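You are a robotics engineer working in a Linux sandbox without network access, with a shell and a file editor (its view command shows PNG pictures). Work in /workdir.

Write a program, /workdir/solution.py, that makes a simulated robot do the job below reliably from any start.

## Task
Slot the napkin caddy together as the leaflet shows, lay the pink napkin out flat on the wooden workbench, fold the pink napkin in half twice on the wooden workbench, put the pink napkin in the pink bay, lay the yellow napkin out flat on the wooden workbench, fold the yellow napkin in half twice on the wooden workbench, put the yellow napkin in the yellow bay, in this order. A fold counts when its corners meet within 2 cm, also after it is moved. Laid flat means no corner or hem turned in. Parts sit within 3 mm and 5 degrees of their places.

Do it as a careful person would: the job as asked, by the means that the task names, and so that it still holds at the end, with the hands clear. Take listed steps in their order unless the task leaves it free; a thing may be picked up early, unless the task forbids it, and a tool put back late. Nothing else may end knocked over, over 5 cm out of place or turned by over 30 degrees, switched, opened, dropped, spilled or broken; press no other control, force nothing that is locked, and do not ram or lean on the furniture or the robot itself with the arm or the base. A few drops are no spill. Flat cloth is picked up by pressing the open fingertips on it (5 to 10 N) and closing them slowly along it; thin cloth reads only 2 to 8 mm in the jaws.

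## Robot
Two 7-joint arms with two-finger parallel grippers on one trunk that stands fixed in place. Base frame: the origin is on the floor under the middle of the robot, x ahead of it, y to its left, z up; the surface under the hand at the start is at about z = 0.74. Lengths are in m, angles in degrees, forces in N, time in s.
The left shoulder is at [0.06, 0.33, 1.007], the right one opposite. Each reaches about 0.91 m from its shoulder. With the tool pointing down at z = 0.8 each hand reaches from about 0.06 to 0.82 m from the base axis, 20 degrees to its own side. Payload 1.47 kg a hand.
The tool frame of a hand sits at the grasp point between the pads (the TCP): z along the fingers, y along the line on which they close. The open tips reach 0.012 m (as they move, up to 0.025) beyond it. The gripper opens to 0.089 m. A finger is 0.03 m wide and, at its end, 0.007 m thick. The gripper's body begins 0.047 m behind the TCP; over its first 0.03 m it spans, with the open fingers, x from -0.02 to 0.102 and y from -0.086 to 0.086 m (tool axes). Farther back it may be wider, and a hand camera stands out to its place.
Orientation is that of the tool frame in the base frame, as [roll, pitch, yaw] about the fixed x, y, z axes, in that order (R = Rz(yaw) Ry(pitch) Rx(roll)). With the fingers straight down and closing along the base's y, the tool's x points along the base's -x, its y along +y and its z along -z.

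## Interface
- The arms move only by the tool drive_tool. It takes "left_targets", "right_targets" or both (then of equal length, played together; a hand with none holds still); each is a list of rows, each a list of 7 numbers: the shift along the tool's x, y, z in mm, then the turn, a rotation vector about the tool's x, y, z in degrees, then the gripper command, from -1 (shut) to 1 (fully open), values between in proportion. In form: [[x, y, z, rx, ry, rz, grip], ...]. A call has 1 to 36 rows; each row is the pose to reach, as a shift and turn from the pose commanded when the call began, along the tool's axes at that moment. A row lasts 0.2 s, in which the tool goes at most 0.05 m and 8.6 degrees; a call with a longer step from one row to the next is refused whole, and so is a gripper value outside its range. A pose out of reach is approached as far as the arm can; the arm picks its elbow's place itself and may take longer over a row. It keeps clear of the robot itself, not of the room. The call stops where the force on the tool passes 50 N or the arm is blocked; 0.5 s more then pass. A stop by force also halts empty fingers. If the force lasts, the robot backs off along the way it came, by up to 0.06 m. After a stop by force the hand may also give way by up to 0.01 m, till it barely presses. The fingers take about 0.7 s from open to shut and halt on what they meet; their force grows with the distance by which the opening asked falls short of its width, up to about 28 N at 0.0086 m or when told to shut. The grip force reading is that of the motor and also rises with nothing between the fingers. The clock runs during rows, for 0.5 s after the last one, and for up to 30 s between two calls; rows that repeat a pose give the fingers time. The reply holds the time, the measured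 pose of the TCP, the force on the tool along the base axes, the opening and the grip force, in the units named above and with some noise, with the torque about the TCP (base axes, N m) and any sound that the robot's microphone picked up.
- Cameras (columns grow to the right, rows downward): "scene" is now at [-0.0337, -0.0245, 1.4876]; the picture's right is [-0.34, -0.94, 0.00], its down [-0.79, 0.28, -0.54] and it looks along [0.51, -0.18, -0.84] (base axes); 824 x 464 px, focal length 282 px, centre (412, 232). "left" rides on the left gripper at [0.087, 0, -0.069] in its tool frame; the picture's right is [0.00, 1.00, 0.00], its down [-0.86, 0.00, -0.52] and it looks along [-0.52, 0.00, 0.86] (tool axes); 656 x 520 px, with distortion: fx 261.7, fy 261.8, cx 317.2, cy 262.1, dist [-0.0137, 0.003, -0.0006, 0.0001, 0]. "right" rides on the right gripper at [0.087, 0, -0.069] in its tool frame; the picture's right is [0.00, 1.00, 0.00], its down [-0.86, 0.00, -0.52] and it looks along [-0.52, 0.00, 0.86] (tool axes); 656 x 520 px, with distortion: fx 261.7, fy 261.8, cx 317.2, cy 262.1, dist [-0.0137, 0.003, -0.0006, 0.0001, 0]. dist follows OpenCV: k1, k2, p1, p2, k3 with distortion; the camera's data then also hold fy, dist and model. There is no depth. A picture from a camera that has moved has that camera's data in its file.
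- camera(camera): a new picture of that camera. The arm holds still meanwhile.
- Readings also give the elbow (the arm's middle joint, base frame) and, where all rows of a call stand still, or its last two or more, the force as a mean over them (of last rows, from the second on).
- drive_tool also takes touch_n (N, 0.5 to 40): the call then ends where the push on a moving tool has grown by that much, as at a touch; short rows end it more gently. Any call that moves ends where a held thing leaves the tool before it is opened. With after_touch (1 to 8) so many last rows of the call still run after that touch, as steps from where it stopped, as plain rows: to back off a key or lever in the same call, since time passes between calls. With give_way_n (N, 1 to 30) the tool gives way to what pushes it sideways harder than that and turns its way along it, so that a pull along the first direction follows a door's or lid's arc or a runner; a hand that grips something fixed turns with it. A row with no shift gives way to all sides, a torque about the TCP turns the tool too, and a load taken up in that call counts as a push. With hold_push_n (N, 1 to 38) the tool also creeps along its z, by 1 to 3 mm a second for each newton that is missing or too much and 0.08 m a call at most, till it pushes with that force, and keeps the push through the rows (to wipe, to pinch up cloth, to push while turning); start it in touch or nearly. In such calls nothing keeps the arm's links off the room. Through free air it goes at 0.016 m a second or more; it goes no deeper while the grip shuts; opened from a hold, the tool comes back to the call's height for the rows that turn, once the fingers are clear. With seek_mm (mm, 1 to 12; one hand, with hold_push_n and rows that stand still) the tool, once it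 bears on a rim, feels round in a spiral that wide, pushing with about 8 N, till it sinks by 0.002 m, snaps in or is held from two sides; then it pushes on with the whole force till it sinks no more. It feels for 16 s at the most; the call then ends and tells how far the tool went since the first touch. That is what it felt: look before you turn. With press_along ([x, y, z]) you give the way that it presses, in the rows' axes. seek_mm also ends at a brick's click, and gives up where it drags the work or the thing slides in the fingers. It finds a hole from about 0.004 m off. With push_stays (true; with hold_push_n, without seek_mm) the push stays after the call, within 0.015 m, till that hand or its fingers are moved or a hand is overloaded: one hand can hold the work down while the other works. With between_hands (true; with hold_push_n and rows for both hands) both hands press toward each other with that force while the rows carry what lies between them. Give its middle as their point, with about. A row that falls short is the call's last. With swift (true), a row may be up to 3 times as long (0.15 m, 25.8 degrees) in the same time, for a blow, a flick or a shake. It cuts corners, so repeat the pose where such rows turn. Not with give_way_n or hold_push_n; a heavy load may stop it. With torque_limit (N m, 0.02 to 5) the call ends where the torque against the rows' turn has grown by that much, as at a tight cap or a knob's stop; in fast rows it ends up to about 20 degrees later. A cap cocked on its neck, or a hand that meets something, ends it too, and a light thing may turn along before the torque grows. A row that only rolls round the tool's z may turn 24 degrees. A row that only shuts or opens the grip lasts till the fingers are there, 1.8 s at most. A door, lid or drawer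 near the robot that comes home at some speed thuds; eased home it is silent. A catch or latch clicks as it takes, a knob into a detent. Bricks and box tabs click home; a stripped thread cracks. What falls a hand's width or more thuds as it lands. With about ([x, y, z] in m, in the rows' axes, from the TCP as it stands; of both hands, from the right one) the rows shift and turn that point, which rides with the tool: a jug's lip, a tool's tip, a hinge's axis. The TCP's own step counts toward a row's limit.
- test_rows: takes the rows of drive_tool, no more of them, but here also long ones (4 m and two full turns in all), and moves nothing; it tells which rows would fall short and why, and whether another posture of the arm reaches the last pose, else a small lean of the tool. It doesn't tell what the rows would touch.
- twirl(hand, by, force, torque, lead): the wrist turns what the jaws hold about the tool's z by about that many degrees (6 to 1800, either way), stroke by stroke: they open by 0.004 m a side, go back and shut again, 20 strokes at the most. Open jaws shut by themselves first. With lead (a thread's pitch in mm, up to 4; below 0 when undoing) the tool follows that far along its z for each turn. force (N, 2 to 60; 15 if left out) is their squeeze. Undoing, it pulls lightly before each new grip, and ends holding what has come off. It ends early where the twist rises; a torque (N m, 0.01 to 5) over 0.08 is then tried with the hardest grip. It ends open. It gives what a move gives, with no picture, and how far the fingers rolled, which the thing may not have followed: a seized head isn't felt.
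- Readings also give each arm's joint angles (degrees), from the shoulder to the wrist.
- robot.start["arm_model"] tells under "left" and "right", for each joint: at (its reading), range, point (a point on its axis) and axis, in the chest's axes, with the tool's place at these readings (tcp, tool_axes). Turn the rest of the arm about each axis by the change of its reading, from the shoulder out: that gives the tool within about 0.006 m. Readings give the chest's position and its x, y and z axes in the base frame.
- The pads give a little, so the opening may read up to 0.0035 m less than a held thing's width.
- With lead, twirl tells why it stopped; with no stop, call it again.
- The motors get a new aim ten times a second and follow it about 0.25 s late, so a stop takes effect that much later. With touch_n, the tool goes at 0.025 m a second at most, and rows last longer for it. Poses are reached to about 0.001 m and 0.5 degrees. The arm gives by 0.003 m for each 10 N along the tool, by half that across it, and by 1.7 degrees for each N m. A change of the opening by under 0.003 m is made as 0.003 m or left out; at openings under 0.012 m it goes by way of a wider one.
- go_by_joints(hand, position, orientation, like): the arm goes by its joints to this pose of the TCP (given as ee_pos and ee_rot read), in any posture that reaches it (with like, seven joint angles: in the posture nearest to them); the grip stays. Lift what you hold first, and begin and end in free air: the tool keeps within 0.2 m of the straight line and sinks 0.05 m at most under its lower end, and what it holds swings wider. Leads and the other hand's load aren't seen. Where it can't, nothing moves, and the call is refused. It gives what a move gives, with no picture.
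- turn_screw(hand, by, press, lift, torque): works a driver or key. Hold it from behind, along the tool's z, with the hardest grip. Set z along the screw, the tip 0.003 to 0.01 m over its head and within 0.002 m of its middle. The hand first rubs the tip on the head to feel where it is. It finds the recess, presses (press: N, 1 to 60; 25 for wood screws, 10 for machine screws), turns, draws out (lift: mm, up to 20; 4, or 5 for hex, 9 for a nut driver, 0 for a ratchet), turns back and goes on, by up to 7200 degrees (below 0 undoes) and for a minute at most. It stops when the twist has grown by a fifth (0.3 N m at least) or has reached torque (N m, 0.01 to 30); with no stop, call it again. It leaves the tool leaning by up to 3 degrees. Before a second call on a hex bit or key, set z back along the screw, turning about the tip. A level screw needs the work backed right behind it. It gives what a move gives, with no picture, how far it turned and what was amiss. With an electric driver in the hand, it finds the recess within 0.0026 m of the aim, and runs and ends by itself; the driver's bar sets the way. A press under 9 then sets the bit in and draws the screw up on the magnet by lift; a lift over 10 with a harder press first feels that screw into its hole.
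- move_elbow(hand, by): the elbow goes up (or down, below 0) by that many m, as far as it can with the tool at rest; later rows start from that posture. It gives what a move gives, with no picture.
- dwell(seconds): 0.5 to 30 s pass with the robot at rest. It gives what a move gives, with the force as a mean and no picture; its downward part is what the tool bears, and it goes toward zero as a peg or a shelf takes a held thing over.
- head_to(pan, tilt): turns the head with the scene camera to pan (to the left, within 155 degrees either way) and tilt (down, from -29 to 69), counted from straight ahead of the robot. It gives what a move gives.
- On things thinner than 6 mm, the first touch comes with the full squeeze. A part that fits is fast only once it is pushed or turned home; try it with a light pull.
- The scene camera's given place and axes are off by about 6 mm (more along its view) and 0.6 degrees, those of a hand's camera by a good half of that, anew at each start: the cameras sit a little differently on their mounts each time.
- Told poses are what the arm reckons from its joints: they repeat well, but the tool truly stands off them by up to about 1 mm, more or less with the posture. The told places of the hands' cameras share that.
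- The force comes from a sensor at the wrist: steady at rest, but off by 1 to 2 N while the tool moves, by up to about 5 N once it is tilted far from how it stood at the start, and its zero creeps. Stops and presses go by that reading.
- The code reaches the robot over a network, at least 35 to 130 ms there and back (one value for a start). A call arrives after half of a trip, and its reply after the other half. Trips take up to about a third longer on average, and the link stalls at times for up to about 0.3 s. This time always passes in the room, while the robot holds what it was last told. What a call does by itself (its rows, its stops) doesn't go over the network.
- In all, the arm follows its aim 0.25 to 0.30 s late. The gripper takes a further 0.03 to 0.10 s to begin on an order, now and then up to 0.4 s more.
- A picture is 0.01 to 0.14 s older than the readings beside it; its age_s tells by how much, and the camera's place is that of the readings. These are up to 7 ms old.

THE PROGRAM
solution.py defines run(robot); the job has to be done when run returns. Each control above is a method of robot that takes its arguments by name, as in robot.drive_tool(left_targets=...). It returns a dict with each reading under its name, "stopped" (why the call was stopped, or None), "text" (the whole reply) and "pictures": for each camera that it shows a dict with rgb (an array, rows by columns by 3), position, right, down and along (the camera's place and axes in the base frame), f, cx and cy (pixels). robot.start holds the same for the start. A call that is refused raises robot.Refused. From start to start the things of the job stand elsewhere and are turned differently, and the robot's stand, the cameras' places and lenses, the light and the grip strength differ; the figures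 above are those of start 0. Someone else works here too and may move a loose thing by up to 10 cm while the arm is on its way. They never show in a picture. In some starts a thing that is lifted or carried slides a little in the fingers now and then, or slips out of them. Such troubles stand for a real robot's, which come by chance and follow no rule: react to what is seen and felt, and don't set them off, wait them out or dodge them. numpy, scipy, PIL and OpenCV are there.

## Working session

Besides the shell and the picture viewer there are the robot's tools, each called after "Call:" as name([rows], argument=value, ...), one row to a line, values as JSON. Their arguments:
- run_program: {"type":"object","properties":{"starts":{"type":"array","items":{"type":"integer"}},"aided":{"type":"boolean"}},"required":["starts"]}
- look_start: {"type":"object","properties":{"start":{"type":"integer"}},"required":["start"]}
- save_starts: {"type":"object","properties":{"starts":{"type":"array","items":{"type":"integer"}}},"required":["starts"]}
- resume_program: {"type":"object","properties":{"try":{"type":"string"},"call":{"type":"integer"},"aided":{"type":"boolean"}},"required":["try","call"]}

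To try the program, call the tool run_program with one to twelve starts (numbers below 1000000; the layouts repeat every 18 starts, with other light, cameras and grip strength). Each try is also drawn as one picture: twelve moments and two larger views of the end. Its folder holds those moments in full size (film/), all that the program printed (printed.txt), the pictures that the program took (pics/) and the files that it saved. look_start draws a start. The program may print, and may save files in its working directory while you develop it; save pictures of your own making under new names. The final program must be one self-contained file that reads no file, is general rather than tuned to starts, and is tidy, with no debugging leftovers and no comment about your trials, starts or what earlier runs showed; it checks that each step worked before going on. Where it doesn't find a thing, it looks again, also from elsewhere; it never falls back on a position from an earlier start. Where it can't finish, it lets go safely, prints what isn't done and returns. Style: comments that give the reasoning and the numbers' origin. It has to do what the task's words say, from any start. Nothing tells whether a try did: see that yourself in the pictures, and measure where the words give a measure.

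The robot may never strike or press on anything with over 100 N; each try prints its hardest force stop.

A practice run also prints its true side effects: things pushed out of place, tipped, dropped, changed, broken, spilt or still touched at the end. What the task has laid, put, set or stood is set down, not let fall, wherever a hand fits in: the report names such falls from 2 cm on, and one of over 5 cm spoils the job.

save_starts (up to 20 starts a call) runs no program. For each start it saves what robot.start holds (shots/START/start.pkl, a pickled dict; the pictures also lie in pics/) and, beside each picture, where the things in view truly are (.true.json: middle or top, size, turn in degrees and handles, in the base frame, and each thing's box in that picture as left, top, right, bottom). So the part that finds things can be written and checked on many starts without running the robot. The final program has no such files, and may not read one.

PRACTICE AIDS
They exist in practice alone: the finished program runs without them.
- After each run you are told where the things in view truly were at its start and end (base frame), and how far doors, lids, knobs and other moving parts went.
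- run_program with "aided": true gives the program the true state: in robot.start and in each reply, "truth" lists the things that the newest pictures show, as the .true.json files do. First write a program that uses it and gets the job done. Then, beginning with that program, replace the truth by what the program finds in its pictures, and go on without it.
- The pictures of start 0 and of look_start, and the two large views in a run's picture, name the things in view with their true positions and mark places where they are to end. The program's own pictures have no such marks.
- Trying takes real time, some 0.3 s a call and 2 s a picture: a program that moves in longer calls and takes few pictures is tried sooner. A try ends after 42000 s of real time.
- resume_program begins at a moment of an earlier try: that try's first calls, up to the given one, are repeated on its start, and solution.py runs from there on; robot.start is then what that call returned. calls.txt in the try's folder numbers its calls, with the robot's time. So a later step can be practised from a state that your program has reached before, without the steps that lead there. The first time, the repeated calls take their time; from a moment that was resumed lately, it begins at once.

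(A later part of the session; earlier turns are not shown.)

Call:
run_program(starts=[108,109,110,111,112,113,114,115,116,117,118,119], aided=true)

```text
start 108: the program ran to its end; ended at 364 s after 222 calls; force stops 0; side effects: none; picture: runs/052_start108/film.png
truly, at the start (base frame, m): caddy side middle [0.473, -0.596, 0.762], turned -88.0 degrees; caddy side middle [0.471, -0.546, 0.762], turned 92.0 degrees; caddy end board middle [0.615, -0.133, 0.776], turned -97.0 degrees; caddy end board middle [0.674, -0.14, 0.776], turned -97.0 degrees; caddy divider middle [0.734, -0.148, 0.796], turned -97.0 degrees; pink napkin middle [0.435, 0.223, 0.755], its own corners [[0.406, 0.239, 0.749], [0.371, 0.152, 0.75], [0.509, 0.192, 0.741], [0.485, 0.332, 0.719]], 32% lying open; wooden workbench top [0.648, -0.46, 0.74], turned -90.0 degrees; pink bay top [0.389, -0.39, 0.748], turned -90.0 degrees; yellow napkin middle [0.672, 0.172, 0.76], its own corners [[0.677, 0.279, 0.743], [0.652, 0.215, 0.741], [0.625, 0.058, 0.741], [0.714, 0.198, 0.767]], 20% lying open; yellow bay top [0.556, -0.39, 0.748], turned -90.0 degrees; napkin caddy middle [0.473, -0.39, 0.756], turned -90.0 degrees; board tray middle [0.674, -0.14, 0.751], turned -97.0 degrees; narrow tray middle [0.472, -0.571, 0.747], turned -88.0 degrees
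truly, at the end (base frame, m): caddy side middle [0.473, -0.477, 0.764], turned -90.0 degrees; caddy side middle [0.474, -0.303, 0.764], turned 90.0 degrees; caddy end board middle [0.64, -0.39, 0.778], turned -90.0 degrees; caddy end board middle [0.306, -0.389, 0.778], turned -90.0 degrees; caddy divider middle [0.758, -0.157, 0.761], turned -93.0 degrees; pink napkin middle [0.435, 0.223, 0.755], its own corners [[0.406, 0.239, 0.749], [0.371, 0.152, 0.75], [0.509, 0.192, 0.741], [0.485, 0.332, 0.719]], 32% lying open; wooden workbench top [0.648, -0.46, 0.74], turned -90.0 degrees; pink bay top [0.39, -0.39, 0.748], turned -90.0 degrees; yellow napkin middle [0.672, 0.172, 0.76], its own corners [[0.677, 0.279, 0.743], [0.652, 0.215, 0.741], [0.625, 0.058, 0.741], [0.714, 0.198, 0.767]], 20% lying open; yellow bay top [0.557, -0.39, 0.748], turned -90.0 degrees; narrow tray middle [0.472, -0.572, 0.747], turned -88.0 degrees; napkin caddy middle [0.473, -0.39, 0.756], turned -90.0 degrees
Not done: the divider was not found

start 109: the program ran to its end; ended at 1078 s after 585 calls; force stops 0; side effects: none; picture: runs/052_start109/film.png
truly, at the start (base frame, m): caddy side middle [0.487, -0.492, 0.762], turned -94.0 degrees; caddy side middle [0.49, -0.442, 0.762], turned 86.0 degrees; caddy end board middle [0.581, -0.057, 0.776], turned -91.0 degrees; caddy end board middle [0.641, -0.058, 0.776], turned -91.0 degrees; caddy divider middle [0.701, -0.06, 0.796], turned -91.0 degrees; pink napkin middle [0.404, 0.218, 0.755], its own corners [[0.386, 0.216, 0.741], [0.377, 0.146, 0.746], [0.484, 0.205, 0.741], [0.42, 0.342, 0.741]], 36% lying open; wooden workbench top [0.648, -0.36, 0.74], turned -90.0 degrees; pink bay top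 [0.389, -0.29, 0.748], turned -90.0 degrees; yellow napkin middle [0.616, 0.237, 0.751], its own corners [[0.705, 0.324, 0.758], [0.649, 0.292, 0.741], [0.525, 0.172, 0.741], [0.525, 0.289, 0.741]], 35% lying open; yellow bay top [0.556, -0.29, 0.748], turned -90.0 degrees; napkin caddy middle [0.473, -0.29, 0.756], turned -90.0 degrees; board tray middle [0.641, -0.058, 0.751], turned -91.0 degrees; narrow tray middle [0.488, -0.467, 0.747], turned -94.0 degrees
truly, at the end (base frame, m): caddy side middle [0.474, -0.377, 0.764], turned -90.0 degrees; caddy side middle [0.474, -0.203, 0.764], turned 90.0 degrees; caddy end board middle [0.307, -0.291, 0.778], turned -90.0 degrees; caddy end board middle [0.641, -0.291, 0.778], turned -90.0 degrees; caddy divider middle [0.474, -0.29, 0.798], turned -90.0 degrees; pink napkin middle [0.393, -0.294, 0.751], its own corners [[0.457, -0.354, 0.753], [0.463, -0.347, 0.749], [0.443, -0.353, 0.761], [0.449, -0.356, 0.755]], 27% lying open; wooden workbench top [0.648, -0.36, 0.74], turned -90.0 degrees; pink bay top [0.39, -0.29, 0.748], turned -90.0 degrees; yellow napkin middle [0.557, -0.292, 0.751], its own corners [[0.492, -0.349, 0.757], [0.497, -0.353, 0.753], [0.497, -0.353, 0.749], [0.503, -0.355, 0.749]], 28% lying open; yellow bay top [0.557, -0.29, 0.748], turned -90.0 degrees; narrow tray middle [0.488, -0.467, 0.747], turned -94.0 degrees; napkin caddy middle [0.474, -0.29, 0.756], turned -90.0 degrees

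start 110: the program ran to its end; ended at 1537 s after 827 calls; force stops 0; side effects: none; picture: runs/052_start110/film.png
truly, at the start (base frame, m): caddy side middle [0.497, -0.35, 0.762], turned -92.0 degrees; caddy side middle [0.498, -0.3, 0.762], turned 88.0 degrees; caddy end board middle [0.596, 0.091, 0.776], turned -96.0 degrees; caddy end board middle [0.655, 0.085, 0.776], turned -96.0 degrees; caddy divider middle [0.715, 0.079, 0.796], turned -96.0 degrees; pink napkin middle [0.417, 0.412, 0.76], its own corners [[0.404, 0.396, 0.748], [0.34, 0.342, 0.742], [0.463, 0.373, 0.741], [0.469, 0.506, 0.741]], 25% lying open; wooden workbench top [0.648, -0.21, 0.74], turned -90.0 degrees; pink bay top [0.389, -0.14, 0.748], turned -90.0 degrees; yellow napkin middle [0.631, 0.355, 0.757], its own corners [[0.664, 0.46, 0.754], [0.644, 0.394, 0.741], [0.56, 0.293, 0.741], [0.672, 0.395, 0.759]], 21% lying open; yellow bay top [0.556, -0.14, 0.748], turned -90.0 degrees; napkin caddy middle [0.473, -0.14, 0.756], turned -90.0 degrees; narrow tray middle [0.498, -0.325, 0.747], turned -92.0 degrees; board tray middle [0.655, 0.085, 0.751], turned -96.0 degrees
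truly, at the end (base frame, m): caddy side middle [0.474, -0.228, 0.764], turned -90.0 degrees; caddy side middle [0.474, -0.054, 0.764], turned 90.0 degrees; caddy end board middle [0.308, -0.141, 0.778], turned -90.0 degrees; caddy end board middle [0.642, -0.141, 0.778], turned -90.0 degrees; caddy divider middle [0.474, -0.141, 0.798], turned -90.0 degrees; pink napkin middle [0.39, -0.144, 0.752], its own corners [[0.447, -0.204, 0.755], [0.444, -0.204, 0.759], [0.456, -0.203, 0.749], [0.452, -0.207, 0.753]], 26% lying open; wooden workbench top [0.648, -0.21, 0.74], turned -90.0 degrees; pink bay top [0.391, -0.141, 0.748], turned -90.0 degrees; yellow napkin middle [0.557, -0.147, 0.751], its own corners [[0.495, -0.211, 0.749], [0.495, -0.197, 0.758], [0.498, -0.206, 0.751], [0.497, -0.209, 0.75]], 26% lying open; yellow bay top [0.558, -0.141, 0.748], turned -90.0 degrees; narrow tray middle [0.498, -0.324, 0.747], turned -92.0 degrees

start 111: the program ran to its end; ended at 1196 s after 662 calls; force stops 0; side effects: none; picture: runs/052_start111/film.png
truly, at the start (base frame, m): caddy side middle [0.553, -0.348, 0.762], turned -88.0 degrees; caddy side middle [0.551, -0.298, 0.762], turned 92.0 degrees; caddy end board middle [0.615, 0.111, 0.776], turned -90.0 degrees; caddy end board middle [0.675, 0.111, 0.776], turned -90.0 degrees; caddy divider middle [0.735, 0.111, 0.796], turned -90.0 degrees; pink napkin middle [0.47, 0.436, 0.76], its own corners [[0.451, 0.489, 0.741], [0.429, 0.393, 0.74], [0.532, 0.409, 0.741], [0.48, 0.537, 0.741]], 24% lying open; wooden workbench top [0.698, -0.21, 0.74], turned -90.0 degrees; pink bay top [0.439, -0.14, 0.748], turned -90.0 degrees; yellow napkin middle [0.668, 0.355, 0.759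], its own corners [[0.716, 0.447, 0.756], [0.672, 0.395, 0.741], [0.582, 0.295, 0.741], [0.718, 0.369, 0.773]], 21% lying open; yellow bay top [0.606, -0.14, 0.748], turned -90.0 degrees; napkin caddy middle [0.523, -0.14, 0.756], turned -90.0 degrees; board tray middle [0.675, 0.111, 0.751], turned -90.0 degrees; narrow tray middle [0.552, -0.323, 0.747], turned -88.0 degrees
truly, at the end (base frame, m): caddy side middle [0.524, -0.228, 0.764], turned -90.0 degrees; caddy side middle [0.524, -0.053, 0.764], turned 90.0 degrees; caddy end board middle [0.357, -0.142, 0.778], turned -90.0 degrees; caddy end board middle [0.691, -0.141, 0.778], turned -90.0 degrees; caddy divider middle [0.524, -0.141, 0.798], turned -90.0 degrees; pink napkin middle [0.44, -0.14, 0.752], its own corners [[0.504, -0.201, 0.75], [0.504, -0.2, 0.749], [0.494, -0.197, 0.756], [0.493, -0.204, 0.758]], 28% lying open; wooden workbench top [0.698, -0.21, 0.74], turned -90.0 degrees; pink bay top [0.44, -0.141, 0.748], turned -90.0 degrees; yellow napkin middle [0.604, -0.147, 0.751], its own corners [[0.542, -0.206, 0.752], [0.545, -0.188, 0.765], [0.546, -0.212, 0.749], [0.543, -0.21, 0.749]], 27% lying open; narrow tray middle [0.552, -0.323, 0.747], turned -88.0 degrees

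start 112: the program ran to its end; ended at 1667 s after 883 calls; force stops 0; side effects: none; picture: runs/052_start112/film.png
truly, at the start (base frame, m): caddy side middle [0.495, -0.489, 0.762], turned -97.0 degrees; caddy side middle [0.502, -0.439, 0.762], turned 83.0 degrees; caddy end board middle [0.591, -0.038, 0.776], turned -85.0 degrees; caddy end board middle [0.651, -0.032, 0.776], turned -85.0 degrees; caddy divider middle [0.71, -0.027, 0.796], turned -85.0 degrees; pink napkin middle [0.421, 0.315, 0.758], its own corners [[0.392, 0.321, 0.741], [0.388, 0.233, 0.744], [0.475, 0.303, 0.741], [0.46, 0.403, 0.741]], 28% lying open; wooden workbench top [0.648, -0.36, 0.74], turned -90.0 degrees; pink bay top [0.454, -0.252, 0.748], turned -92.0 degrees; yellow napkin middle [0.653, 0.235, 0.754], its own corners [[0.739, 0.311, 0.742], [0.675, 0.286, 0.74], [0.562, 0.127, 0.743], [0.654, 0.273, 0.741]], 31% lying open; yellow bay top [0.621, -0.258, 0.748], turned -92.0 degrees; napkin caddy middle [0.538, -0.255, 0.756], turned -92.0 degrees; board tray middle [0.651, -0.032, 0.751], turned -85.0 degrees; narrow tray middle [0.498, -0.464, 0.747], turned -97.0 degrees
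truly, at the end (base frame, m): caddy side middle [0.535, -0.342, 0.764], turned -92.0 degrees; caddy side middle [0.541, -0.168, 0.764], turned 88.0 degrees; caddy end board middle [0.371, -0.251, 0.778], turned -92.0 degrees; caddy end board middle [0.705, -0.259, 0.778], turned -92.0 degrees; caddy divider middle [0.538, -0.255, 0.798], turned -92.0 degrees; pink napkin middle [0.458, -0.255, 0.752], its own corners [[0.515, -0.32, 0.749], [0.509, -0.297, 0.748], [0.513, -0.316, 0.753], [0.502, -0.302, 0.753]], 27% lying open; pink bay top [0.454, -0.252, 0.748], turned -92.0 degrees; yellow napkin middle [0.619, -0.261, 0.752], its own corners [[0.562, -0.323, 0.752], [0.559, -0.304, 0.755], [0.556, -0.326, 0.749], [0.551, -0.32, 0.749]], 27% lying open; narrow tray middle [0.498, -0.465, 0.747], turned -97.0 degrees

start 113: the program ran to its end; ended at 1249 s after 705 calls; force stops 0; side effects: none; picture: runs/052_start113/film.png
truly, at the start (base frame, m): caddy side middle [0.486, -0.5, 0.762], turned -88.0 degrees; caddy side middle [0.485, -0.45, 0.762], turned 92.0 degrees; caddy end board middle [0.557, -0.025, 0.776], turned -93.0 degrees; caddy end board middle [0.617, -0.027, 0.776], turned -93.0 degrees; caddy divider middle [0.677, -0.03, 0.796], turned -93.0 degrees; pink napkin middle [0.395, 0.307, 0.758], its own corners [[0.366, 0.32, 0.741], [0.319, 0.258, 0.742], [0.416, 0.245, 0.741], [0.452, 0.415, 0.741]], 30% lying open; wooden workbench top [0.648, -0.36, 0.74], turned -90.0 degrees; pink bay top [0.389, -0.29, 0.748], turned -90.0 degrees; yellow napkin middle [0.672, 0.199, 0.758], its own corners [[0.726, 0.293, 0.757], [0.684, 0.239, 0.74], [0.576, 0.145, 0.741], [0.718, 0.195, 0.762]], 23% lying open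; yellow bay top [0.556, -0.29, 0.748], turned -90.0 degrees; board tray middle [0.617, -0.027, 0.751], turned -93.0 degrees; napkin caddy middle [0.473, -0.29, 0.756], turned -90.0 degrees; narrow tray middle [0.486, -0.475, 0.747], turned -88.0 degrees
truly, at the end (base frame, m): caddy side middle [0.473, -0.377, 0.764], turned -90.0 degrees; caddy side middle [0.474, -0.202, 0.764], turned 90.0 degrees; caddy end board middle [0.307, -0.29, 0.778], turned -90.0 degrees; caddy end board middle [0.641, -0.289, 0.778], turned -90.0 degrees; caddy divider middle [0.473, -0.289, 0.798], turned -90.0 degrees; pink napkin middle [0.393, -0.293, 0.751], its own corners [[0.458, -0.355, 0.751], [0.448, -0.354, 0.754], [0.444, -0.354, 0.754], [0.459, -0.349, 0.749]], 27% lying open; wooden workbench top [0.648, -0.36, 0.74], turned -90.0 degrees; pink bay top [0.39, -0.289, 0.748], turned -90.0 degrees; yellow napkin middle [0.552, -0.294, 0.752], its own corners [[0.493, -0.357, 0.758], [0.493, -0.328, 0.767], [0.499, -0.363, 0.753], [0.489, -0.352, 0.749]], 27% lying open; yellow bay top [0.557, -0.29, 0.748], turned -90.0 degrees; narrow tray middle [0.486, -0.476, 0.747], turned -88.0 degrees; napkin caddy middle [0.473, -0.29, 0.756], turned -90.0 degrees

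start 114: the program ran to its end; ended at 1863 s after 1014 calls; force stops 0; side effects: none; picture: runs/052_start114/film.png
truly, at the start (base frame, m): caddy side middle [0.48, -0.504, 0.762], turned -81.0 degrees; caddy side middle [0.472, -0.454, 0.762], turned 99.0 degrees; caddy end board middle [0.598, -0.053, 0.776], turned -76.0 degrees; caddy end board middle [0.656, -0.038, 0.776], turned -76.0 degrees; caddy divider middle [0.714, -0.023, 0.796], turned -76.0 degrees; pink napkin middle [0.404, 0.313, 0.758], its own corners [[0.383, 0.335, 0.741], [0.336, 0.262, 0.744], [0.456, 0.229, 0.741], [0.469, 0.423, 0.738]], 35% lying open; wooden workbench top [0.648, -0.36, 0.74], turned -90.0 degrees; pink bay top [0.389, -0.29, 0.748], turned -90.0 degrees; yellow napkin middle [0.631, 0.215, 0.756], its own corners [[0.659, 0.316, 0.742], [0.635, 0.251, 0.741], [0.581, 0.11, 0.741], [0.583, 0.24, 0.744]], 26% lying open; yellow bay top [0.556, -0.29, 0.748], turned -90.0 degrees; napkin caddy middle [0.473, -0.29, 0.756], turned -90.0 degrees; board tray middle [0.656, -0.038, 0.751], turned -76.0 degrees; narrow tray middle [0.476, -0.479, 0.747], turned -81.0 degrees
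truly, at the end (base frame, m): caddy side middle [0.474, -0.378, 0.764], turned -90.0 degrees; caddy side middle [0.474, -0.204, 0.764], turned 90.0 degrees; caddy end board middle [0.307, -0.292, 0.778], turned -90.0 degrees; caddy end board middle [0.64, -0.29, 0.778], turned -90.0 degrees; caddy divider middle [0.474, -0.29, 0.798], turned -90.0 degrees; pink napkin middle [0.389, -0.293, 0.751], its own corners [[0.454, -0.35, 0.749], [0.445, -0.344, 0.762], [0.45, -0.348, 0.755], [0.455, -0.352, 0.75]], 27% lying open; wooden workbench top [0.648, -0.36, 0.74], turned -90.0 degrees; pink bay top [0.39, -0.29, 0.748], turned -90.0 degrees; yellow napkin middle [0.554, -0.29, 0.752], its own corners [[0.497, -0.354, 0.752], [0.493, -0.343, 0.756], [0.496, -0.353, 0.756], [0.506, -0.339, 0.756]], 26% lying open; yellow bay top [0.557, -0.291, 0.748], turned -90.0 degrees; narrow tray middle [0.476, -0.479, 0.747], turned -81.0 degrees; napkin caddy middle [0.473, -0.291, 0.756], turned -90.0 degrees

start 115: the program ran to its end; ended at 1038 s after 567 calls; force stops 0; side effects: none; picture: runs/052_start115/film.png
truly, at the start (base frame, m): caddy side middle [0.512, -0.466, 0.762], turned -80.0 degrees; caddy side middle [0.504, -0.417, 0.762], turned 100.0 degrees; caddy end board middle [0.614, 0.0, 0.776], turned -82.0 degrees; caddy end board middle [0.673, 0.009, 0.776], turned -82.0 degrees; caddy divider middle [0.733, 0.018, 0.796], turned -82.0 degrees; pink napkin middle [0.356, 0.361, 0.758], its own corners [[0.328, 0.359, 0.741], [0.326, 0.279, 0.742], [0.413, 0.398, 0.74], [0.335, 0.44, 0.741]], 26% lying open; wooden workbench top [0.648, -0.31, 0.74], turned -90.0 degrees; pink bay top [0.389, -0.24, 0.748], turned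 -90.0 degrees; yellow napkin middle [0.626, 0.293, 0.754], its own corners [[0.63, 0.404, 0.741], [0.603, 0.331, 0.741], [0.621, 0.192, 0.741], [0.606, 0.198, 0.757]], 28% lying open; yellow bay top [0.556, -0.24, 0.748], turned -90.0 degrees; napkin caddy middle [0.473, -0.24, 0.756], turned -90.0 degrees; narrow tray middle [0.508, -0.442, 0.747], turned -80.0 degrees; board tray middle [0.673, 0.009, 0.751], turned -82.0 degrees
truly, at the end (base frame, m): caddy side middle [0.474, -0.327, 0.764], turned -90.0 degrees; caddy side middle [0.474, -0.153, 0.764], turned 90.0 degrees; caddy end board middle [0.307, -0.241, 0.778], turned -90.0 degrees; caddy end board middle [0.641, -0.241, 0.778], turned -90.0 degrees; caddy divider middle [0.473, -0.24, 0.798], turned -90.0 degrees; pink napkin middle [0.393, -0.25, 0.752], its own corners [[0.456, -0.307, 0.758], [0.445, -0.307, 0.755], [0.459, -0.309, 0.749], [0.458, -0.308, 0.753]], 27% lying open; wooden workbench top [0.648, -0.31, 0.74], turned -90.0 degrees; pink bay top [0.39, -0.24, 0.748], turned -90.0 degrees; yellow napkin middle [0.555, -0.246, 0.751], its own corners [[0.491, -0.304, 0.751], [0.489, -0.284, 0.756], [0.492, -0.307, 0.749], [0.491, -0.302, 0.749]], 27% lying open; yellow bay top [0.557, -0.24, 0.748], turned -90.0 degrees; narrow tray middle [0.508, -0.442, 0.747], turned -80.0 degrees

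start 116: the program ran to its end; ended at 2259 s after 1241 calls; force stops 0; side effects: none; picture: runs/052_start116/film.png
truly, at the start (base frame, m): caddy side middle [0.443, -0.466, 0.762], turned -78.0 degrees; caddy side middle [0.433, -0.417, 0.762], turned 102.0 degrees; caddy end board middle [0.518, 0.023, 0.776], turned -87.0 degrees; caddy end board middle [0.578, 0.026, 0.776], turned -87.0 degrees; caddy divider middle [0.638, 0.029, 0.796], turned -87.0 degrees; pink napkin middle [0.339, 0.346, 0.754], its own corners [[0.312, 0.355, 0.741], [0.309, 0.287, 0.741], [0.407, 0.301, 0.741], [0.34, 0.477, 0.731]], 35% lying open; wooden workbench top [0.598, -0.31, 0.74], turned -90.0 degrees; pink bay top [0.315, -0.21, 0.748], turned -95.0 degrees; yellow napkin middle [0.577, 0.254, 0.753], its own corners [[0.659, 0.335, 0.749], [0.598, 0.313, 0.741], [0.474, 0.14, 0.742], [0.606, 0.238, 0.751]], 26% lying open; yellow bay top [0.481, -0.224, 0.748], turned -95.0 degrees; board tray middle [0.578, 0.026, 0.751], turned -87.0 degrees; napkin caddy middle [0.398, -0.217, 0.756], turned -95.0 degrees; narrow tray middle [0.438, -0.442, 0.747], turned -78.0 degrees; leaflet middle [0.82, -0.124, 0.873], turned -93.0 degrees
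truly, at the end (base frame, m): caddy side middle [0.391, -0.304, 0.764], turned -95.0 degrees; caddy side middle [0.406, -0.13, 0.764], turned 85.0 degrees; caddy end board middle [0.232, -0.204, 0.778], turned -95.0 degrees; caddy end board middle [0.565, -0.23, 0.778], turned -95.0 degrees; caddy divider middle [0.399, -0.216, 0.798], turned -95.0 degrees; pink napkin middle [0.322, 0.127, 0.742], its own corners [[0.193, 0.254, 0.742], [0.216, 0.013, 0.741], [0.452, 0.005, 0.747], [0.443, 0.253, 0.745]], 96% lying open; pink bay top [0.315, -0.21, 0.748], turned -95.0 degrees; yellow napkin middle [0.577, 0.254, 0.753], its own corners [[0.659, 0.335, 0.749], [0.598, 0.313, 0.741], [0.474, 0.14, 0.742], [0.606, 0.238, 0.751]], 26% lying open; yellow bay top [0.481, -0.224, 0.748], turned -95.0 degrees; narrow tray middle [0.438, -0.442, 0.747], turned -78.0 degrees; napkin caddy middle [0.398, -0.217, 0.756], turned -95.0 degrees
Not done: dev time limit

start 117: the program ran to its end; ended at 970 s after 536 calls; force stops 0; side effects: none; picture: runs/052_start117/film.png
truly, at the start (base frame, m): caddy side middle [0.468, -0.451, 0.762], turned -93.0 degrees; caddy side middle [0.471, -0.401, 0.762], turned 87.0 degrees; caddy end board middle [0.564, -0.002, 0.776], turned -86.0 degrees; caddy end board middle [0.623, 0.002, 0.776], turned -86.0 degrees; caddy divider middle [0.683, 0.005, 0.796], turned -86.0 degrees; pink napkin middle [0.346, 0.275, 0.758], its own corners [[0.335, 0.306, 0.741], [0.301, 0.245, 0.743], [0.395, 0.231, 0.741], [0.406, 0.343, 0.741]], 25% lying open; wooden workbench top [0.598, -0.31, 0.74], turned -90.0 degrees; pink bay top [0.471, -0.232, 0.748], turned -88.0 degrees; yellow napkin middle [0.566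, 0.237, 0.751], its own corners [[0.641, 0.334, 0.742], [0.584, 0.298, 0.741], [0.451, 0.143, 0.741], [0.645, 0.198, 0.742]], 34% lying open; yellow bay top [0.637, -0.224, 0.748], turned -88.0 degrees; napkin caddy middle [0.554, -0.228, 0.756], turned -88.0 degrees; board tray middle [0.623, 0.002, 0.751], turned -86.0 degrees; narrow tray middle [0.469, -0.426, 0.747], turned -93.0 degrees
truly, at the end (base frame, m): caddy side middle [0.559, -0.314, 0.764], turned -87.0 degrees; caddy side middle [0.552, -0.14, 0.764], turned 92.0 degrees; caddy end board middle [0.389, -0.236, 0.778], turned -88.0 degrees; caddy end board middle [0.722, -0.22, 0.778], turned -88.0 degrees; caddy divider middle [0.555, -0.227, 0.798], turned -88.0 degrees; pink napkin middle [0.473, -0.233, 0.752], its own corners [[0.528, -0.294, 0.76], [0.539, -0.287, 0.751], [0.532, -0.295, 0.75], [0.533, -0.292, 0.756]], 26% lying open; pink bay top [0.471, -0.231, 0.748], turned -88.0 degrees; yellow napkin middle [0.633, -0.224, 0.751], its own corners [[0.575, -0.285, 0.756], [0.58, -0.291, 0.756], [0.574, -0.291, 0.75], [0.586, -0.289, 0.749]], 26% lying open; narrow tray middle [0.469, -0.426, 0.747], turned -93.0 degrees

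start 118: the program ran to its end; ended at 1080 s after 595 calls; force stops 0; side effects: none; picture: runs/052_start118/film.png
truly, at the start (base frame, m): caddy side middle [0.426, -0.446, 0.762], turned -88.0 degrees; caddy side middle [0.425, -0.396, 0.762], turned 92.0 degrees; caddy end board middle [0.55, 0.02, 0.776], turned -109.0 degrees; caddy end board middle [0.607, 0.0, 0.776], turned -109.0 degrees; caddy divider middle [0.663, -0.02, 0.796], turned -109.0 degrees; pink napkin middle [0.345, 0.291, 0.758], its own corners [[0.329, 0.295, 0.741], [0.32, 0.224, 0.741], [0.42, 0.267, 0.74], [0.342, 0.423, 0.741]], 35% lying open; wooden workbench top [0.598, -0.31, 0.74], turned -90.0 degrees; pink bay top [0.339, -0.24, 0.748], turned -90.0 degrees; yellow napkin middle [0.61, 0.263, 0.756], its own corners [[0.662, 0.373, 0.759], [0.615, 0.306, 0.741], [0.519, 0.169, 0.741], [0.662, 0.263, 0.754]], 25% lying open; yellow bay top [0.506, -0.24, 0.748], turned -90.0 degrees; napkin caddy middle [0.423, -0.24, 0.756], turned -90.0 degrees; board tray middle [0.607, 0.0, 0.751], turned -109.0 degrees; narrow tray middle [0.426, -0.421, 0.747], turned -88.0 degrees
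truly, at the end (base frame, m): caddy side middle [0.424, -0.327, 0.764], turned -90.0 degrees; caddy side middle [0.424, -0.153, 0.764], turned 90.0 degrees; caddy end board middle [0.256, -0.241, 0.778], turned -90.0 degrees; caddy end board middle [0.59, -0.239, 0.778], turned -90.0 degrees; caddy divider middle [0.423, -0.24, 0.798], turned -90.0 degrees; pink napkin middle [0.34, -0.239, 0.752], its own corners [[0.399, -0.3, 0.755], [0.385, -0.3, 0.754], [0.399, -0.297, 0.749], [0.383, -0.277, 0.752]], 26% lying open; wooden workbench top [0.598, -0.31, 0.74], turned -90.0 degrees; pink bay top [0.34, -0.24, 0.748], turned -90.0 degrees; yellow napkin middle [0.504, -0.242, 0.751], its own corners [[0.443, -0.304, 0.752], [0.44, -0.288, 0.753], [0.447, -0.307, 0.749], [0.445, -0.305, 0.749]], 27% lying open; yellow bay top [0.507, -0.24, 0.748], turned -90.0 degrees; narrow tray middle [0.426, -0.421, 0.747], turned -88.0 degrees; napkin caddy middle [0.423, -0.24, 0.756], turned -90.0 degrees

start 119: the program ran to its end; ended at 1107 s after 633 calls; force stops 0; side effects: none; picture: runs/052_start119/film.png
truly, at the start (base frame, m): caddy side middle [0.468, -0.49, 0.762], turned -90.0 degrees; caddy side middle [0.468, -0.44, 0.762], turned 90.0 degrees; caddy end board middle [0.571, -0.029, 0.776], turned -89.0 degrees; caddy end board middle [0.631, -0.028, 0.776], turned -89.0 degrees; caddy divider middle [0.691, -0.028, 0.796], turned -89.0 degrees; pink napkin middle [0.283, 0.268, 0.763], its own corners [[0.307, 0.266, 0.751], [0.271, 0.194, 0.745], [0.341, 0.222, 0.741], [0.336, 0.329, 0.741]], 21% lying open; wooden workbench top [0.598, -0.36, 0.74], turned -90.0 degrees; pink bay top [0.482, -0.282, 0.748], turned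 93.0 degrees; yellow napkin middle [0.485, 0.229, 0.752], its own corners [[0.556, 0.327, 0.752], [0.521, 0.268, 0.741], [0.389, 0.121, 0.741], [0.485, 0.282, 0.756]], 30% lying open; yellow bay top [0.316, -0.29, 0.748], turned 93.0 degrees; napkin caddy middle [0.399, -0.286, 0.756], turned 93.0 degrees; narrow tray middle [0.468, -0.465, 0.747], turned -90.0 degrees; board tray middle [0.631, -0.028, 0.751], turned -89.0 degrees; leaflet middle [0.875, -0.117, 0.873], turned -90.0 degrees
truly, at the end (base frame, m): caddy side middle [0.405, -0.377, 0.764], turned -86.0 degrees; caddy side middle [0.394, -0.203, 0.764], turned 93.0 degrees; caddy end board middle [0.566, -0.279, 0.778], turned -86.0 degrees; caddy end board middle [0.232, -0.302, 0.778], turned -86.0 degrees; caddy divider middle [0.399, -0.289, 0.798], turned -86.0 degrees; pink napkin middle [0.482, -0.293, 0.751], its own corners [[0.428, -0.351, 0.758], [0.429, -0.344, 0.751], [0.427, -0.359, 0.749], [0.429, -0.357, 0.749]], 27% lying open; pink bay top [0.482, -0.285, 0.748], turned 94.0 degrees; yellow napkin middle [0.322, -0.298, 0.751], its own corners [[0.39, -0.355, 0.749], [0.388, -0.344, 0.748], [0.381, -0.358, 0.758], [0.384, -0.357, 0.752]], 27% lying open; yellow bay top [0.316, -0.295, 0.748], turned 94.0 degrees; narrow tray middle [0.468, -0.465, 0.747], turned -90.0 degrees; napkin caddy middle [0.399, -0.29, 0.756], turned 94.0 degrees
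```

```bash
cd /workdir; python3 dev/corners.py runs/052_*; python3 dev/sum.py runs/052_* | sed -E 's/(R\([^)]*\)) \1/\1/g; s/IRON IRON IRON IRON/I4/g; s/ c[0-9]+ / /g; s/runs\/052_start//; s/ \*\*([A-Z0-9]+) \[[^]]*\]/ *\1/g' > dev/s052.txt; wc dev/s052.txt; sed -E 's/ R\([^)]*\)//g' dev/s052.txt
```

```text
art109 flat 9/10/0/4 f1 0/7/0/4 f2 4/2/14/1 13 | held ['12', '31'] | bay 4/6/0/12 [[4,0],[-4,-2],[10,6],[-10,0]] 3D 24 2D 21 yaw-0 roll-16
art109 flat 10/9/0/0 f1 1/0/0/0 f2 4/0/7/0 10 | held ['9', '17'] | bay 4/0/8/0 [[0,0],[0,0],[-5,4],[6,-2]] 3D 15 2D 13 yaw-180 roll16
art110 flat 8/3/2/3 f1 3/5/0/0 f2 4/4/6/0 6 | held ['6', '23'] | bay 4/6/0/10 [[2,-3],[-2,0],[6,1],[-6,0]] 3D 16 2D 12 yaw-0 roll-16
art110 flat 3/8/1/0 f1 8/10/0/0 f2 2/1/12/0 14 | held ['10', '16'] | bay 2/1/9/0 [[2,2],[1,-2],[-1,10],[-1,-4]] 3D 17 2D 14 yaw-180 roll16
art111 flat 7/14/0/5 f1 2/4/0/4 f2 3/0/8/0 10 | held ['6', '23'] | bay 1/9/0/7 [[5,0],[-6,-4],[5,0],[-5,4]] 3D 15 2D 12 yaw0 roll-16
art111 flat 9/10/0/0 f1 1/2/0/0 f2 5/1/18/0 23 | held ['13', '27'] | bay 3/0/16/0 [[-2,2],[-1,-2],[1,20],[2,-4]] 3D 29 2D 24 yaw-180 roll16
art112 flat 9/0/1/6 f1 0/9/3/6 f2 4/3/26/6 32 | held ['30', '37'] | bay 0/4/-1/4 [[4,-11],[-9,7],[-2,12],[2,-7]] 3D 24 2D 24 yaw-2 roll-16
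art112 flat 2/9/0/0 f1 11/1/0/0 f2 3/1/11/0 20 | held ['18', '22'] | bay 3/0/6/0 [[4,-2],[-6,2],[2,18],[-2,-4]] 3D 23 2D 22 yaw-182 roll16
art113 flat 12/10/0/9 f1 0/7/0/6 f2 4/3/10/2 10 | held ['7', '20'] | bay 2/5/0/5 [[5,-1],[-5,0],[6,5],[-9,0]] 3D 17 2D 16 yaw-0 roll-16
art113 flat 9/8/0/7 f1 0/2/0/6 f2 11/0/23/4 31 | held ['30', '25'] | bay 9/0/18/4 [[0,-2],[-4,2],[0,26],[6,-8]] 3D 38 2D 36 yaw-180 roll16
art114 flat 11/11/6/0 f1 0/0/0/0 f2 3/0/3/0 10 | held ['6', '18'] | bay 1/6/0/13 [[3,-3],[-2,1],[2,-1],[-7,5]] 3D 18 2D 13 yaw-0 roll-16
art114 flat 0/0/11/5 f1 10/9/9/5 f2 7/8/9/4 18 | held ['19', '20'] | bay 7/7/7/3 [[0,-5],[10,9],[-4,5],[0,-6]] 3D 18 2D 17 yaw-180 roll16
art115 flat 10/14/0/11 f1 6/2/0/1 f2 4/0/12/0 13 | held ['4', '17'] | bay 4/9/0/6 [[1,0],[-1,0],[2,-2],[-12,0]] 3D 15 2D 14 yaw0 roll-16
art115 flat 10/9/0/0 f1 3/1/0/0 f2 2/1/9/0 17 | held ['18', '21'] | bay 2/0/7/0 [[0,-1],[0,1],[-2,19],[1,-4]] 3D 24 2D 23 yaw-180 roll16
art117 flat 11/17/10/0 f1 5/0/4/0 f2 5/0/12/0 14 | held ['10', '27'] | bay 1/7/2/11 [[0,-2],[0,1],[6,6],[-4,-1]] 3D 16 2D 13 yaw2 roll-16
art117 flat 10/2/0/0 f1 0/1/0/0 f2 7/0/7/0 11 | held ['10', '18'] | bay 7/1/7/0 [[2,-1],[-4,-1],[-2,5],[8,1]] 3D 14 2D 12 yaw-178 roll16
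art118 flat 0/1/0/13 f1 19/5/0/1 f2 2/3/21/0 28 | held ['27', '28'] | bay 3/6/0/5 [[-9,22],[7,-2],[7,2],[-7,-2]] 3D 28 2D 28 yaw0 roll-16
art118 flat 10/11/0/0 f1 0/0/0/0 f2 4/0/5/0 13 | held ['15', '17'] | bay 3/0/4/0 [[-1,0],[1,0],[-4,16],[3,-2]] 3D 21 2D 20 yaw-180 roll16
art119 flat 5/9/6/14 f1 12/6/5/5 f2 2/1/7/0 19 | held ['16', '13'] | bay 2/0/9/0 [[0,10],[-2,-5],[0,3],[0,-3]] 3D 15 2D 15 yaw-176 roll16
art119 flat 10/7/0/0 f1 4/5/0/0 f2 7/5/15/0 22 | held ['20', '33'] | bay 0/3/-1/9 [[4,1],[-2,-1],[2,12],[-5,-2]] 3D 19 2D 16 yaw4 roll-16
   12  3506 18627 dev/s052.txt
== 108 CAL0.4 FAILED the divider was not found
== 109 CAL0.4 SPACE 0.249 0.558 0.190 0.409  | v37 0.35  | v39 0.36 DRAG  | v40 0.35 DRAG  | v41 0.34  | v42 0.38 1.8 ONE p20  | v43 0.49 0.2 ONE p84  | v44 0.43 0.7 STRA-7 p20,20 w256,20,20  | v45 0.48 1.7 FLIP+44 p20,20 w207,20,20  | v46 0.73 2.6 FLIP-4 p20,20 w219,20,20  | v47 0.95 I4  | v48 0.97 *FLAT l16,16  | v49 0.5 *FOLD1  | v50 0.49 over21 f24  | v51 0.24 *FOLD2  | v52 0.27 over16  | v53 0.26 over19 f40  | v54 0.26 over21 f36 o32,32 BAY *INBAY SPACE 0.248 0.550 0.180 0.409  | v61 0.34 1.4 ONE p24  | v62 0.46 1.0 FLIP+11 p96,20 w254,96,20  | v63 0.56 2.5 FLIP+39 p20,24 w219,20,24  | v64 0.97 I4  | v65 0.97 *FLAT l16,16  | v66 0.51 *FOLD1  | v67 0.5 over22 f24  | v68 0.26 *FOLD2  | v69 0.26 over18 f32 o32,32 BAY *INBAY
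== 110 CAL0.4 SPACE 0.247 0.558 0.221 0.562  | v42 0.21  | v44 0.25 0.0 ONE p32  | v45 0.37 0.4 STRA-33 p81,23 w255,81,23  | v46 0.35 0.1 ONE p29  | v47 0.29 0.9 STRA-0 p20,29 w181,20,29  | v48 0.65 1.9 FLIP+16 p20,32 w177,20,20  | v49 0.84 I4  | v50 0.85 I4 I4 I4 I4 IRON IRON  | v51 0.97 *FLAT l16,16  | v52 0.5 *FOLD1  | v53 0.49 over22 f20  | v54 0.26 *FOLD2  | v55 0.24 over19 f32 o29,32 BAY *INBAY SPACE 0.247 0.558 0.220 0.561  | v62 0.21 0.0 ONE p20  | v63 0.39 1.3 STRA-0 p32,20 w195,32,20  | v64 0.72 1.6 STRA-3 p20,75 w208,20,75  | v65 0.87 2.5 FLIP-9 p23,20 w219,20,20  | v66 0.95 I4  | v67 0.97 I4 IRON IRON  | v68 0.96  | v69 0.96 2.4 STRA+1 p16,20 w227,16,20  | v70 0.97 2.4 STRA+4 p16,16 w229,16,16  | v71 0.98 2.3 FLIP+96 p20,72 !!c699 : row 6 (row 6: the arm is stretched; short by 0.01 m and 0.0 degrees) w223,20,72  | v72 0.98 I4 I4  | v73 0.97 *FLAT l16,16  | v74 0.52 *FOLD1  | v75 0.5 over23 f23  | v76 0.26 *FOLD2  | v77 0.27 over17 f32 o29,32 BAY *INBAY
== 111 CAL0.4 SPACE 0.299 0.580 0.220 0.561  | v37 0.21  | v39 0.24 0.0 ONE p36  | v40 0.36 1.0 STRA-3 p77,29 w255,19,29  | v41 0.41 1.6 ONE p19  | v42 0.59 1.0 STRA-18 p19,19 w248,19,19  | v43 0.73 2.3 FLIP+63 p19,79 !!c302  row 5 (row 5: the arm is stretched; short by 0.028 m and 0.0 degrees) w211,19,24  | v44 0.93  | v45 0.93 I4 I4  | v46 0.94 *FLAT l17,17  | v47 0.51 *FOLD1  | v48 0.49 over21 f24  | v49 0.25 *FOLD2  | v50 0.25 over22  | v51 0.26 over20 f31 o31,31 BAY *INBAY SPACE 0.299 0.580 0.221 0.562  | v58 0.21 0.0 ONE p24  | v59 0.48 1.7 STRA-10 p19,19 w212,19,19  | v60 0.74 2.5 FLIP+7 p19,19 w220,19,19  | v61 0.94  | v62 0.94 I4  | v63 0.95 I4 I4 IRON IRON  | v64 0.96 *FLAT l17,17  | v65 0.5 *FOLD1  | v66 0.49 over22 f24  | v67 0.27 *FOLD2  | v68 0.24 over19 f31 o31,31 BAY *INBAY
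== 112 CAL0.5 SPACE 0.247 0.548 0.194 0.411  | v41 0.31  | v43 0.28 0.4 ONE p0 p28  | v44 0.37 0.5 STRA-13 p19,25 w246,19,25  | v45 0.38 0.5 ONE p40  | v46 0.32 1.1 STRA-16 p25,19 w203,25,19  | v47 0.86 0.9 STRA-1 p19,25 w194,19,28  | v48 0.88 0.8 ONE p15  | v49 0.57 1.6 FLIP+11 p28,25 w214,28,25  | v50 0.93  | v51 0.89 I4  | v52 0.93 I4 I4 I4 IRON IRON  | v53 0.96  | v54 0.96 2.4 STRA-2 p25,25 w206,19,25  | v55 0.97 2.3 FLIP-2 p19,15 w213,19,15  | v56 0.96  | v57 0.94 I4  | v58 0.96 *FLAT l15,15  | v59 0.5 *FOLD1  | v60 0.5 over23 f25  | v61 0.25 *FOLD2  | v62 0.27 over15  | v63 0.26 over20 f43  | v64 0.26 over21 f37 o31,31 BAY *INBAY SPACE 0.247 0.556 0.204 0.409  | v71 0.31 2.0 STRA-44 p19,19 !!c646  row 6 (row 6: the arm is stretched; short by 0.011 m and 0.0 degrees) w255,19,19  | v72 0.51 2.2 FLIP-51 p81,25 w215,19,25  | v73 0.86 I4 I4  | v74 0.92 I4 I4 I4 I4  | v75 0.96 *FLAT l0,15 p19 IRON  | v76 0.49 *FOLD1  | v77 0.49 over22 f25  | v78 0.25 *FOLD2  | v79 0.25 over18 f37 o31,31 BAY *INBAY
== 113 CAL0.3 SPACE 0.249 0.599 0.239 0.408  | v37 0.23  | v39 0.3 0.0 ONE p29  | v40 0.4 0.6 STRA+17 p23,29 w142,23,23  | v41 0.53 1.4 FLIP+7 p20,23 w148,20,23  | v42 0.69 1.9 FLIP+1 p16,16 w134,16,16  | v43 0.9 I4  | v44 0.89 I4 I4 I4 I4  | v45 0.9  | v46 0.9 2.4 STRA-3 p16,20 w220,16,20  | v47 0.98 2.5 FLIP-0 p20,20 w221,20,20  | v48 0.95 I4  | v49 0.96 *FLAT l16,16  | v50 0.52 *FOLD1  | v51 0.49 over22 f23  | v52 0.25 *FOLD2  | v53 0.26 over19 f32 o32,32 BAY *INBAY SPACE 0.249 0.599 0.240 0.410  | v60 0.23 -0.0 ONE p16  | v61 0.53 0.5 STRA-15 p20,23 w189,20,23  | v62 0.83 2.5 FLIP-12 p20,20 w216,20,20  | v63 0.96 I4  | v64 0.97 *FLAT l16,16  | v65 0.5 *FOLD1  | v66 0.5 over21 f23  | v67 0.26 *FOLD2  | v68 0.26 over19 f40  | v69 0.26 over21 f32 o29,32 BAY *INBAY
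== 114 CAL0.4 SPACE 0.249 0.556 0.189 0.408  | v37 0.26  | v39 0.35 -0.1 ONE p4 p29  | v40 0.34 1.7 FLIP-0 p24,19 w256,24,19  | v41 0.57 1.6 FLIP+40 p16,19 w192,16,19  | v42 0.95 I4  | v43 0.95 I4 I4  | v44 0.96 *FLAT l4,16 p4 p16 IRON  | v45 0.43 SPOILT the first fold of the pink napkin is uneven  | v46 0.43 1.8 FLIP-17 p16,19 w248,16,19  | v47 0.74 2.5 FLIP-47 p24,19 w220,24,19  | v48 0.95 I4 I4  | v49 0.97 *FLAT l16,16  | v50 0.5 *FOLD1  | v51 0.49 over20 f24  | v52 0.26 *FOLD2  | v53 0.26 over17 f36 o32,32 BAY *INBAY SPACE 0.249 0.556 0.189 0.408  | v60 0.26 2.0 STRA-10 p24,96 !!c543  row 6 (row 6: the arm is stretched; short by 0.031 m and 0.0 degrees) w242,24,92  | v61 0.47 2.1 FLIP-44 p12,24 w255,0,24  | v62 0.49 0.0 ONE p19  | v63 0.51 0.9 STRA+19 p19,65 w201,19,0  | v64 0.32 0.0 ONE p24  | v65 0.38 1.0 STRA-9 p24,24 w255,24,24  | v66 0.58 0.6 ONE p19  | v67 0.29 0.0 ONE p32  | v68 0.33 0.8 STRA+12 p29,100 w254,29,100  | v69 0.53 1.2 STRA+1 p24,24 w255,24,24  | v70 0.52 0.1 ONE p84  | v71 0.37 1.2 FLIP+8 p24,72 w205,24,72  | v72 0.92 I4  | v73 0.94 I4 I4 I4 I4 I4  | v74 0.94  | v75 0.94 2.3 STRA-6 p24,24 w211,24,24  | v76 0.95 2.5 FLIP-1 p19,19 w219,19,19  | v77 0.96 I4  | v78 0.96 *FLAT l0,16 p0 p24 IRON  | v79 0.51 *FOLD1  | v80 0.49 over21 f24  | v81 0.25 *FOLD2  | v82 0.25 over17 f32 o32,32 BAY *INBAY
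== 115 CAL0.5 SPACE 0.249 0.562 0.121 0.460  | v37 0.28  | v39 0.26 -0.1 ONE p20  | v40 0.33 0.6 STRA-14 p20,36 w139,20,24  | v41 0.4 1.2 ONE p15  | v42 0.33 0.7 STRA-8 p60,20 w230,60,20  | v43 0.61 2.3 FLIP+74 p20,20 w215,20,20  | v44 0.94 I4 I4  | v45 0.97 *FLAT l15,15  | v46 0.5 *FOLD1  | v47 0.49 over20 f24  | v48 0.25 *FOLD2  | v49 0.24 over20 f32 o27,32 BAY *INBAY SPACE 0.249 0.560 0.120 0.459  | v56 0.28 0.0 ONE p24  | v57 0.44 2.0 STRA-20 p20,24 w215,20,20  | v58 0.78 2.4 FLIP+0 p20,20 w219,20,20  | v59 0.95 I4  | v60 0.97 *FLAT l15,15  | v61 0.52 *FOLD1  | v62 0.49 over20 f24  | v63 0.24 *FOLD2  | v64 0.24 over20 f32 o32,32 BAY *INBAY
== 116 CAL0.7 SPACE 0.197 0.468 0.131 0.458  | v37 0.26  | v39 0.35 0.0 ONE p20  | v40 0.46 1.1 STRA-4 p20,20 w255,20,20  | v41 0.52 2.5 FLIP-50 p20,20 w209,20,20  | v42 0.98  | v43 0.96 IRON IRON !!c289 the arm would meet the robot's body; short by 0.012 m and 0.0 degrees) !!c290 the arm would meet the robot's body; short by 0.029 m and 0.0 degrees) !!c291 the arm would meet the robot's body; short by 0.029 m and 0.0 degrees) IRON IRON IRON !!c306 4 at its end (1 is at the shoulder); short by 0.001 m and 0.0 degrees) IRON IRON IRON  | v44 0.98 IRON IRON  | v45 0.98  | v46 0.98 2.5 STRA-1 p15,20 w221,15,20  | v47 0.98 2.1 FLIP+96 p15,77 w207,15,24  | v48 0.98  | v49 0.96 IRON IRON !!c395 the arm would meet the robot's body; short by 0.002 m and 0.0 degrees) I4 IRON IRON  | v50 0.99 IRON IRON  | v51 0.99  | v52 0.99 2.5 STRA-0 p20,20 w210,20,20  | v53 1.0 2.4 STRA+91 !!c462 the arm would meet the robot's body; short by 0.007 m and 0.0 degrees) !!c463 the arm would meet the robot's body; short by 0.007 m and 0.0 degrees) p0,73 p20,73 w214,20,68  | v54 0.98 2.1 STRA+89 !!c488 the arm would meet the robot's body; short by 0.006 m and 0.0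 degrees) !!c489 the arm would meet the robot's body; short by 0.007 m and 0.0 degrees) p15,20 w207,15,20  | v55 0.98 2.3 STRA-2 p20,20 w215,20,20  | v56 0.97 2.4 FLIP+91 p20,20 w210,20,20  | v57 0.96  | v58 0.95 IRON IRON !!c563 4 at its end (1 is at the shoulder); short by 0.006 m and 0.0 degrees) I4 IRON IRON  | v59 0.97  | v60 0.97  | v61 0.97 2.5 STRA+2 p15,20 w215,15,20  | v62 0.97 1.8 STRA+4 p20,24 w208,20,24  | v63 0.95 2.5 STRA+93 p20,20 w212,15,20  | v64 0.95 2.5 STRA+85 p20,20 w206,20,20  | v65 0.96 2.4 FLIP+90 p20,15 w213,20,15  | v66 0.95  | v67 0.95 IRON IRON !!c712 : the arm would meet the robot's body; short by 0.0 m and 0.0 degrees) I4 IRON IRON  | v68 0.97 *FLAT l15,20 !!c747 the arm would meet the robot's body; short by 0.014 m and 0.0 degrees)  | v69 0.51 SPOILT the first fold of the pink napkin is uneven  | v70 0.51 2.0 STRA+0 p20,20 w229,20,20  | v71 0.57 2.4 FLIP+3 p20,20 w217,20,20  | v72 0.95  | v73 0.96 IRON IRON !!c818 the arm would meet the robot's body; short by 0.004 m and 0.0 degrees) IRON IRON  | v74 0.98 *FLAT l15,15  | v75 0.51 SPOILT the first fold of the pink napkin is uneven  | v76 0.51 2.1 STRA+0 p15,15 w239,15,15  | v77 0.57 2.3 FLIP-2 p20,20 w214,20,20  | v78 0.96  | v79 0.95 IRON IRON !!c903 the arm would meet the robot's body; short by 0.005 m and 0.0 degrees) IRON IRON  | v80 0.95 I4 I4 IRON IRON  | v81 0.95  | v82 0.95 2.5 STRA+1 p20,20 w211,20,20  | v83 0.98 2.5 STRA+89 p20,84 w210,20,20  | v84 0.97 2.4 STRA-1 p20,20 w221,20,20  | v85 0.93 2.1 FLIP+1 !!c1029 the arm would meet the robot's body; short by 0.006 m and 0.0 degrees) !!c1030 the arm would meet the robot's body; short by 0.005 m and 0.0 degrees) p15,20 w209,15,20  | v86 0.95  | v87 0.96 IRON IRON !!c1066 the arm would meet the robot's body; short by 0.007 m and 0.0 degrees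) IRON IRON  | v88 0.96 *FLAT l0,20 p20 !!c1087 the arm would meet the robot's body; short by 0.012 m and 0.0 degrees) IRON  | v89 0.53 SPOILT the first fold of the pink napkin is uneven  | v90 0.53 2.4 STRA-0 p20,0 p20,92 w232,20,92  | v91 0.52 1.9 STRA-0 p20,20 w228,20,20  | v92 0.56 2.5 FLIP+20 p20,20 w211,20,20  | v93 0.94  | v94 0.95 IRON IRON !!c1186 the arm would meet the robot's body; short by 0.005 m and 0.0 degrees) !!c1187 the arm would meet the robot's body; short by 0.021 m and 0.0 degrees) !!c1188 the arm would meet the robot's body; short by 0.021 m and 0.0 degrees) IRON IRON  | v95 0.96 I4 I4 FAILED dev time limit
== 117 CAL0.4 SPACE 0.197 0.516 0.133 0.462  | v37 0.34 DRAG  | v38 0.32  | v40 0.25 0.0 ONE p19  | v41 0.65 1.5 STRA+50 p19,15 w211,19,15  | v42 0.98 2.5 FLIP+0 p19,19 w210,19,19  | v43 0.98  | v44 0.97 IRON IRON !!c296 the arm would meet the robot's body; short by 0.004 m and 0.0 degrees) IRON IRON  | v45 0.99 *FLAT l15,15  | v46 0.5 *FOLD1  | v47 0.51 over24 f23  | v48 0.27 *FOLD2  | v49 0.26 over18 f30 o30,30 BAY *INBAY SPACE 0.197 0.516 0.133 0.460  | v56 0.32 2.1 FLIP-21 p23,19 w254,23,19  | v57 0.44 1.3 STRA-3 p19,19 w254,19,19  | v58 0.51 1.8 FLIP+30 p19,87 w218,19,87  | v59 0.95 IRON IRON !!c456 4 at its end (1 is at the shoulder); short by 0.004 m and 0.0 degrees) IRON IRON  | v60 0.95 *FLAT l15,15 !!c471 the arm would meet the robot's body; short by 0.005 m and 0.0 degrees)  | v61 0.49 *FOLD1  | v62 0.49 over20 f23  | v63 0.26 *FOLD2  | v64 0.25 over18 f30 o30,30 BAY *INBAY
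== 118 CAL0.5 SPACE 0.199 0.496 0.131 0.462  | v37 0.25  | v39 0.35 1.2 ONE p27  | v40 0.48 1.2 STRA+14 p24,72 w253,24,68  | v41 0.58 2.1 FLIP-53 p20,20 w217,20,20  | v42 0.95 IRON IRON !!c289 the arm would meet the robot's body; short by 0.005 m and 0.0 degrees) I4 IRON IRON  | v43 0.97 *FLAT l16,16  | v44 0.49 *FOLD1  | v45 0.49 over23 f24  | v46 0.26 *FOLD2  | v47 0.25 over18 f32 o27,32 BAY *INBAY SPACE 0.199 0.496 0.131 0.462  | v54 0.25 1.1 ONE p27  | v55 0.38 1.6 FLIP+2 p88,16 w247,84,16  | v56 0.55 2.6 FLIP-14 p20,20 w221,20,20  | v57 0.94 IRON IRON !!c462 the arm would meet the robot's body; short by 0.004 m and 0.0 degrees) IRON IRON  | v58 0.94 I4 IRON IRON !!c505 the arm would meet the robot's body; short by 0.001 m and 0.0 degrees) I4  | v59 0.97 *FLAT l16,16  | v60 0.53 *FOLD1  | v61 0.49 over20 f24  | v62 0.25 *FOLD2  | v63 0.24 over19 f32 o32,32 BAY *INBAY
== 119 CAL0.4 SPACE 0.199 0.530 0.071 0.410  | v44 0.3 DRAG  | v45 0.32 DRAG  | v46 0.31 DRAG  | v47 0.31  | v49 0.21 0.0 ONE p8  | v50 0.23 0.0 ONE p25  | v51 0.43 1.6 STRA-17 p25,20 w165,25,20  | v52 0.94 1.9 STRA+86 p20,20 w215,20,20  | v53 0.95 2.2 FLIP+6 p20,11 w226,20,11  | v54 0.96 I4  | v55 0.97 IRON IRON  | v56 0.97 *FLAT l17,17  | v57 0.5 *FOLD1  | v58 0.49 over21 f25  | v59 0.25 *FOLD2  | v60 0.26 over19 f36 o31,31 BAY *INBAY SPACE 0.199 0.528 0.070 0.409  | v67 0.31 0.7 ONE p28  | v68 0.46 1.4 STRA-3 p20,28 w211,20,28  | v69 0.71 2.5 FLIP-18 p25,20 w216,25,20  | v70 0.95 I4  | v71 0.97 *FLAT l17,17  | v72 0.5 *FOLD1  | v73 0.49 over20 f25  | v74 0.26 *FOLD2  | v75 0.25 over19 f31 o31,31 BAY *INBAY
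```

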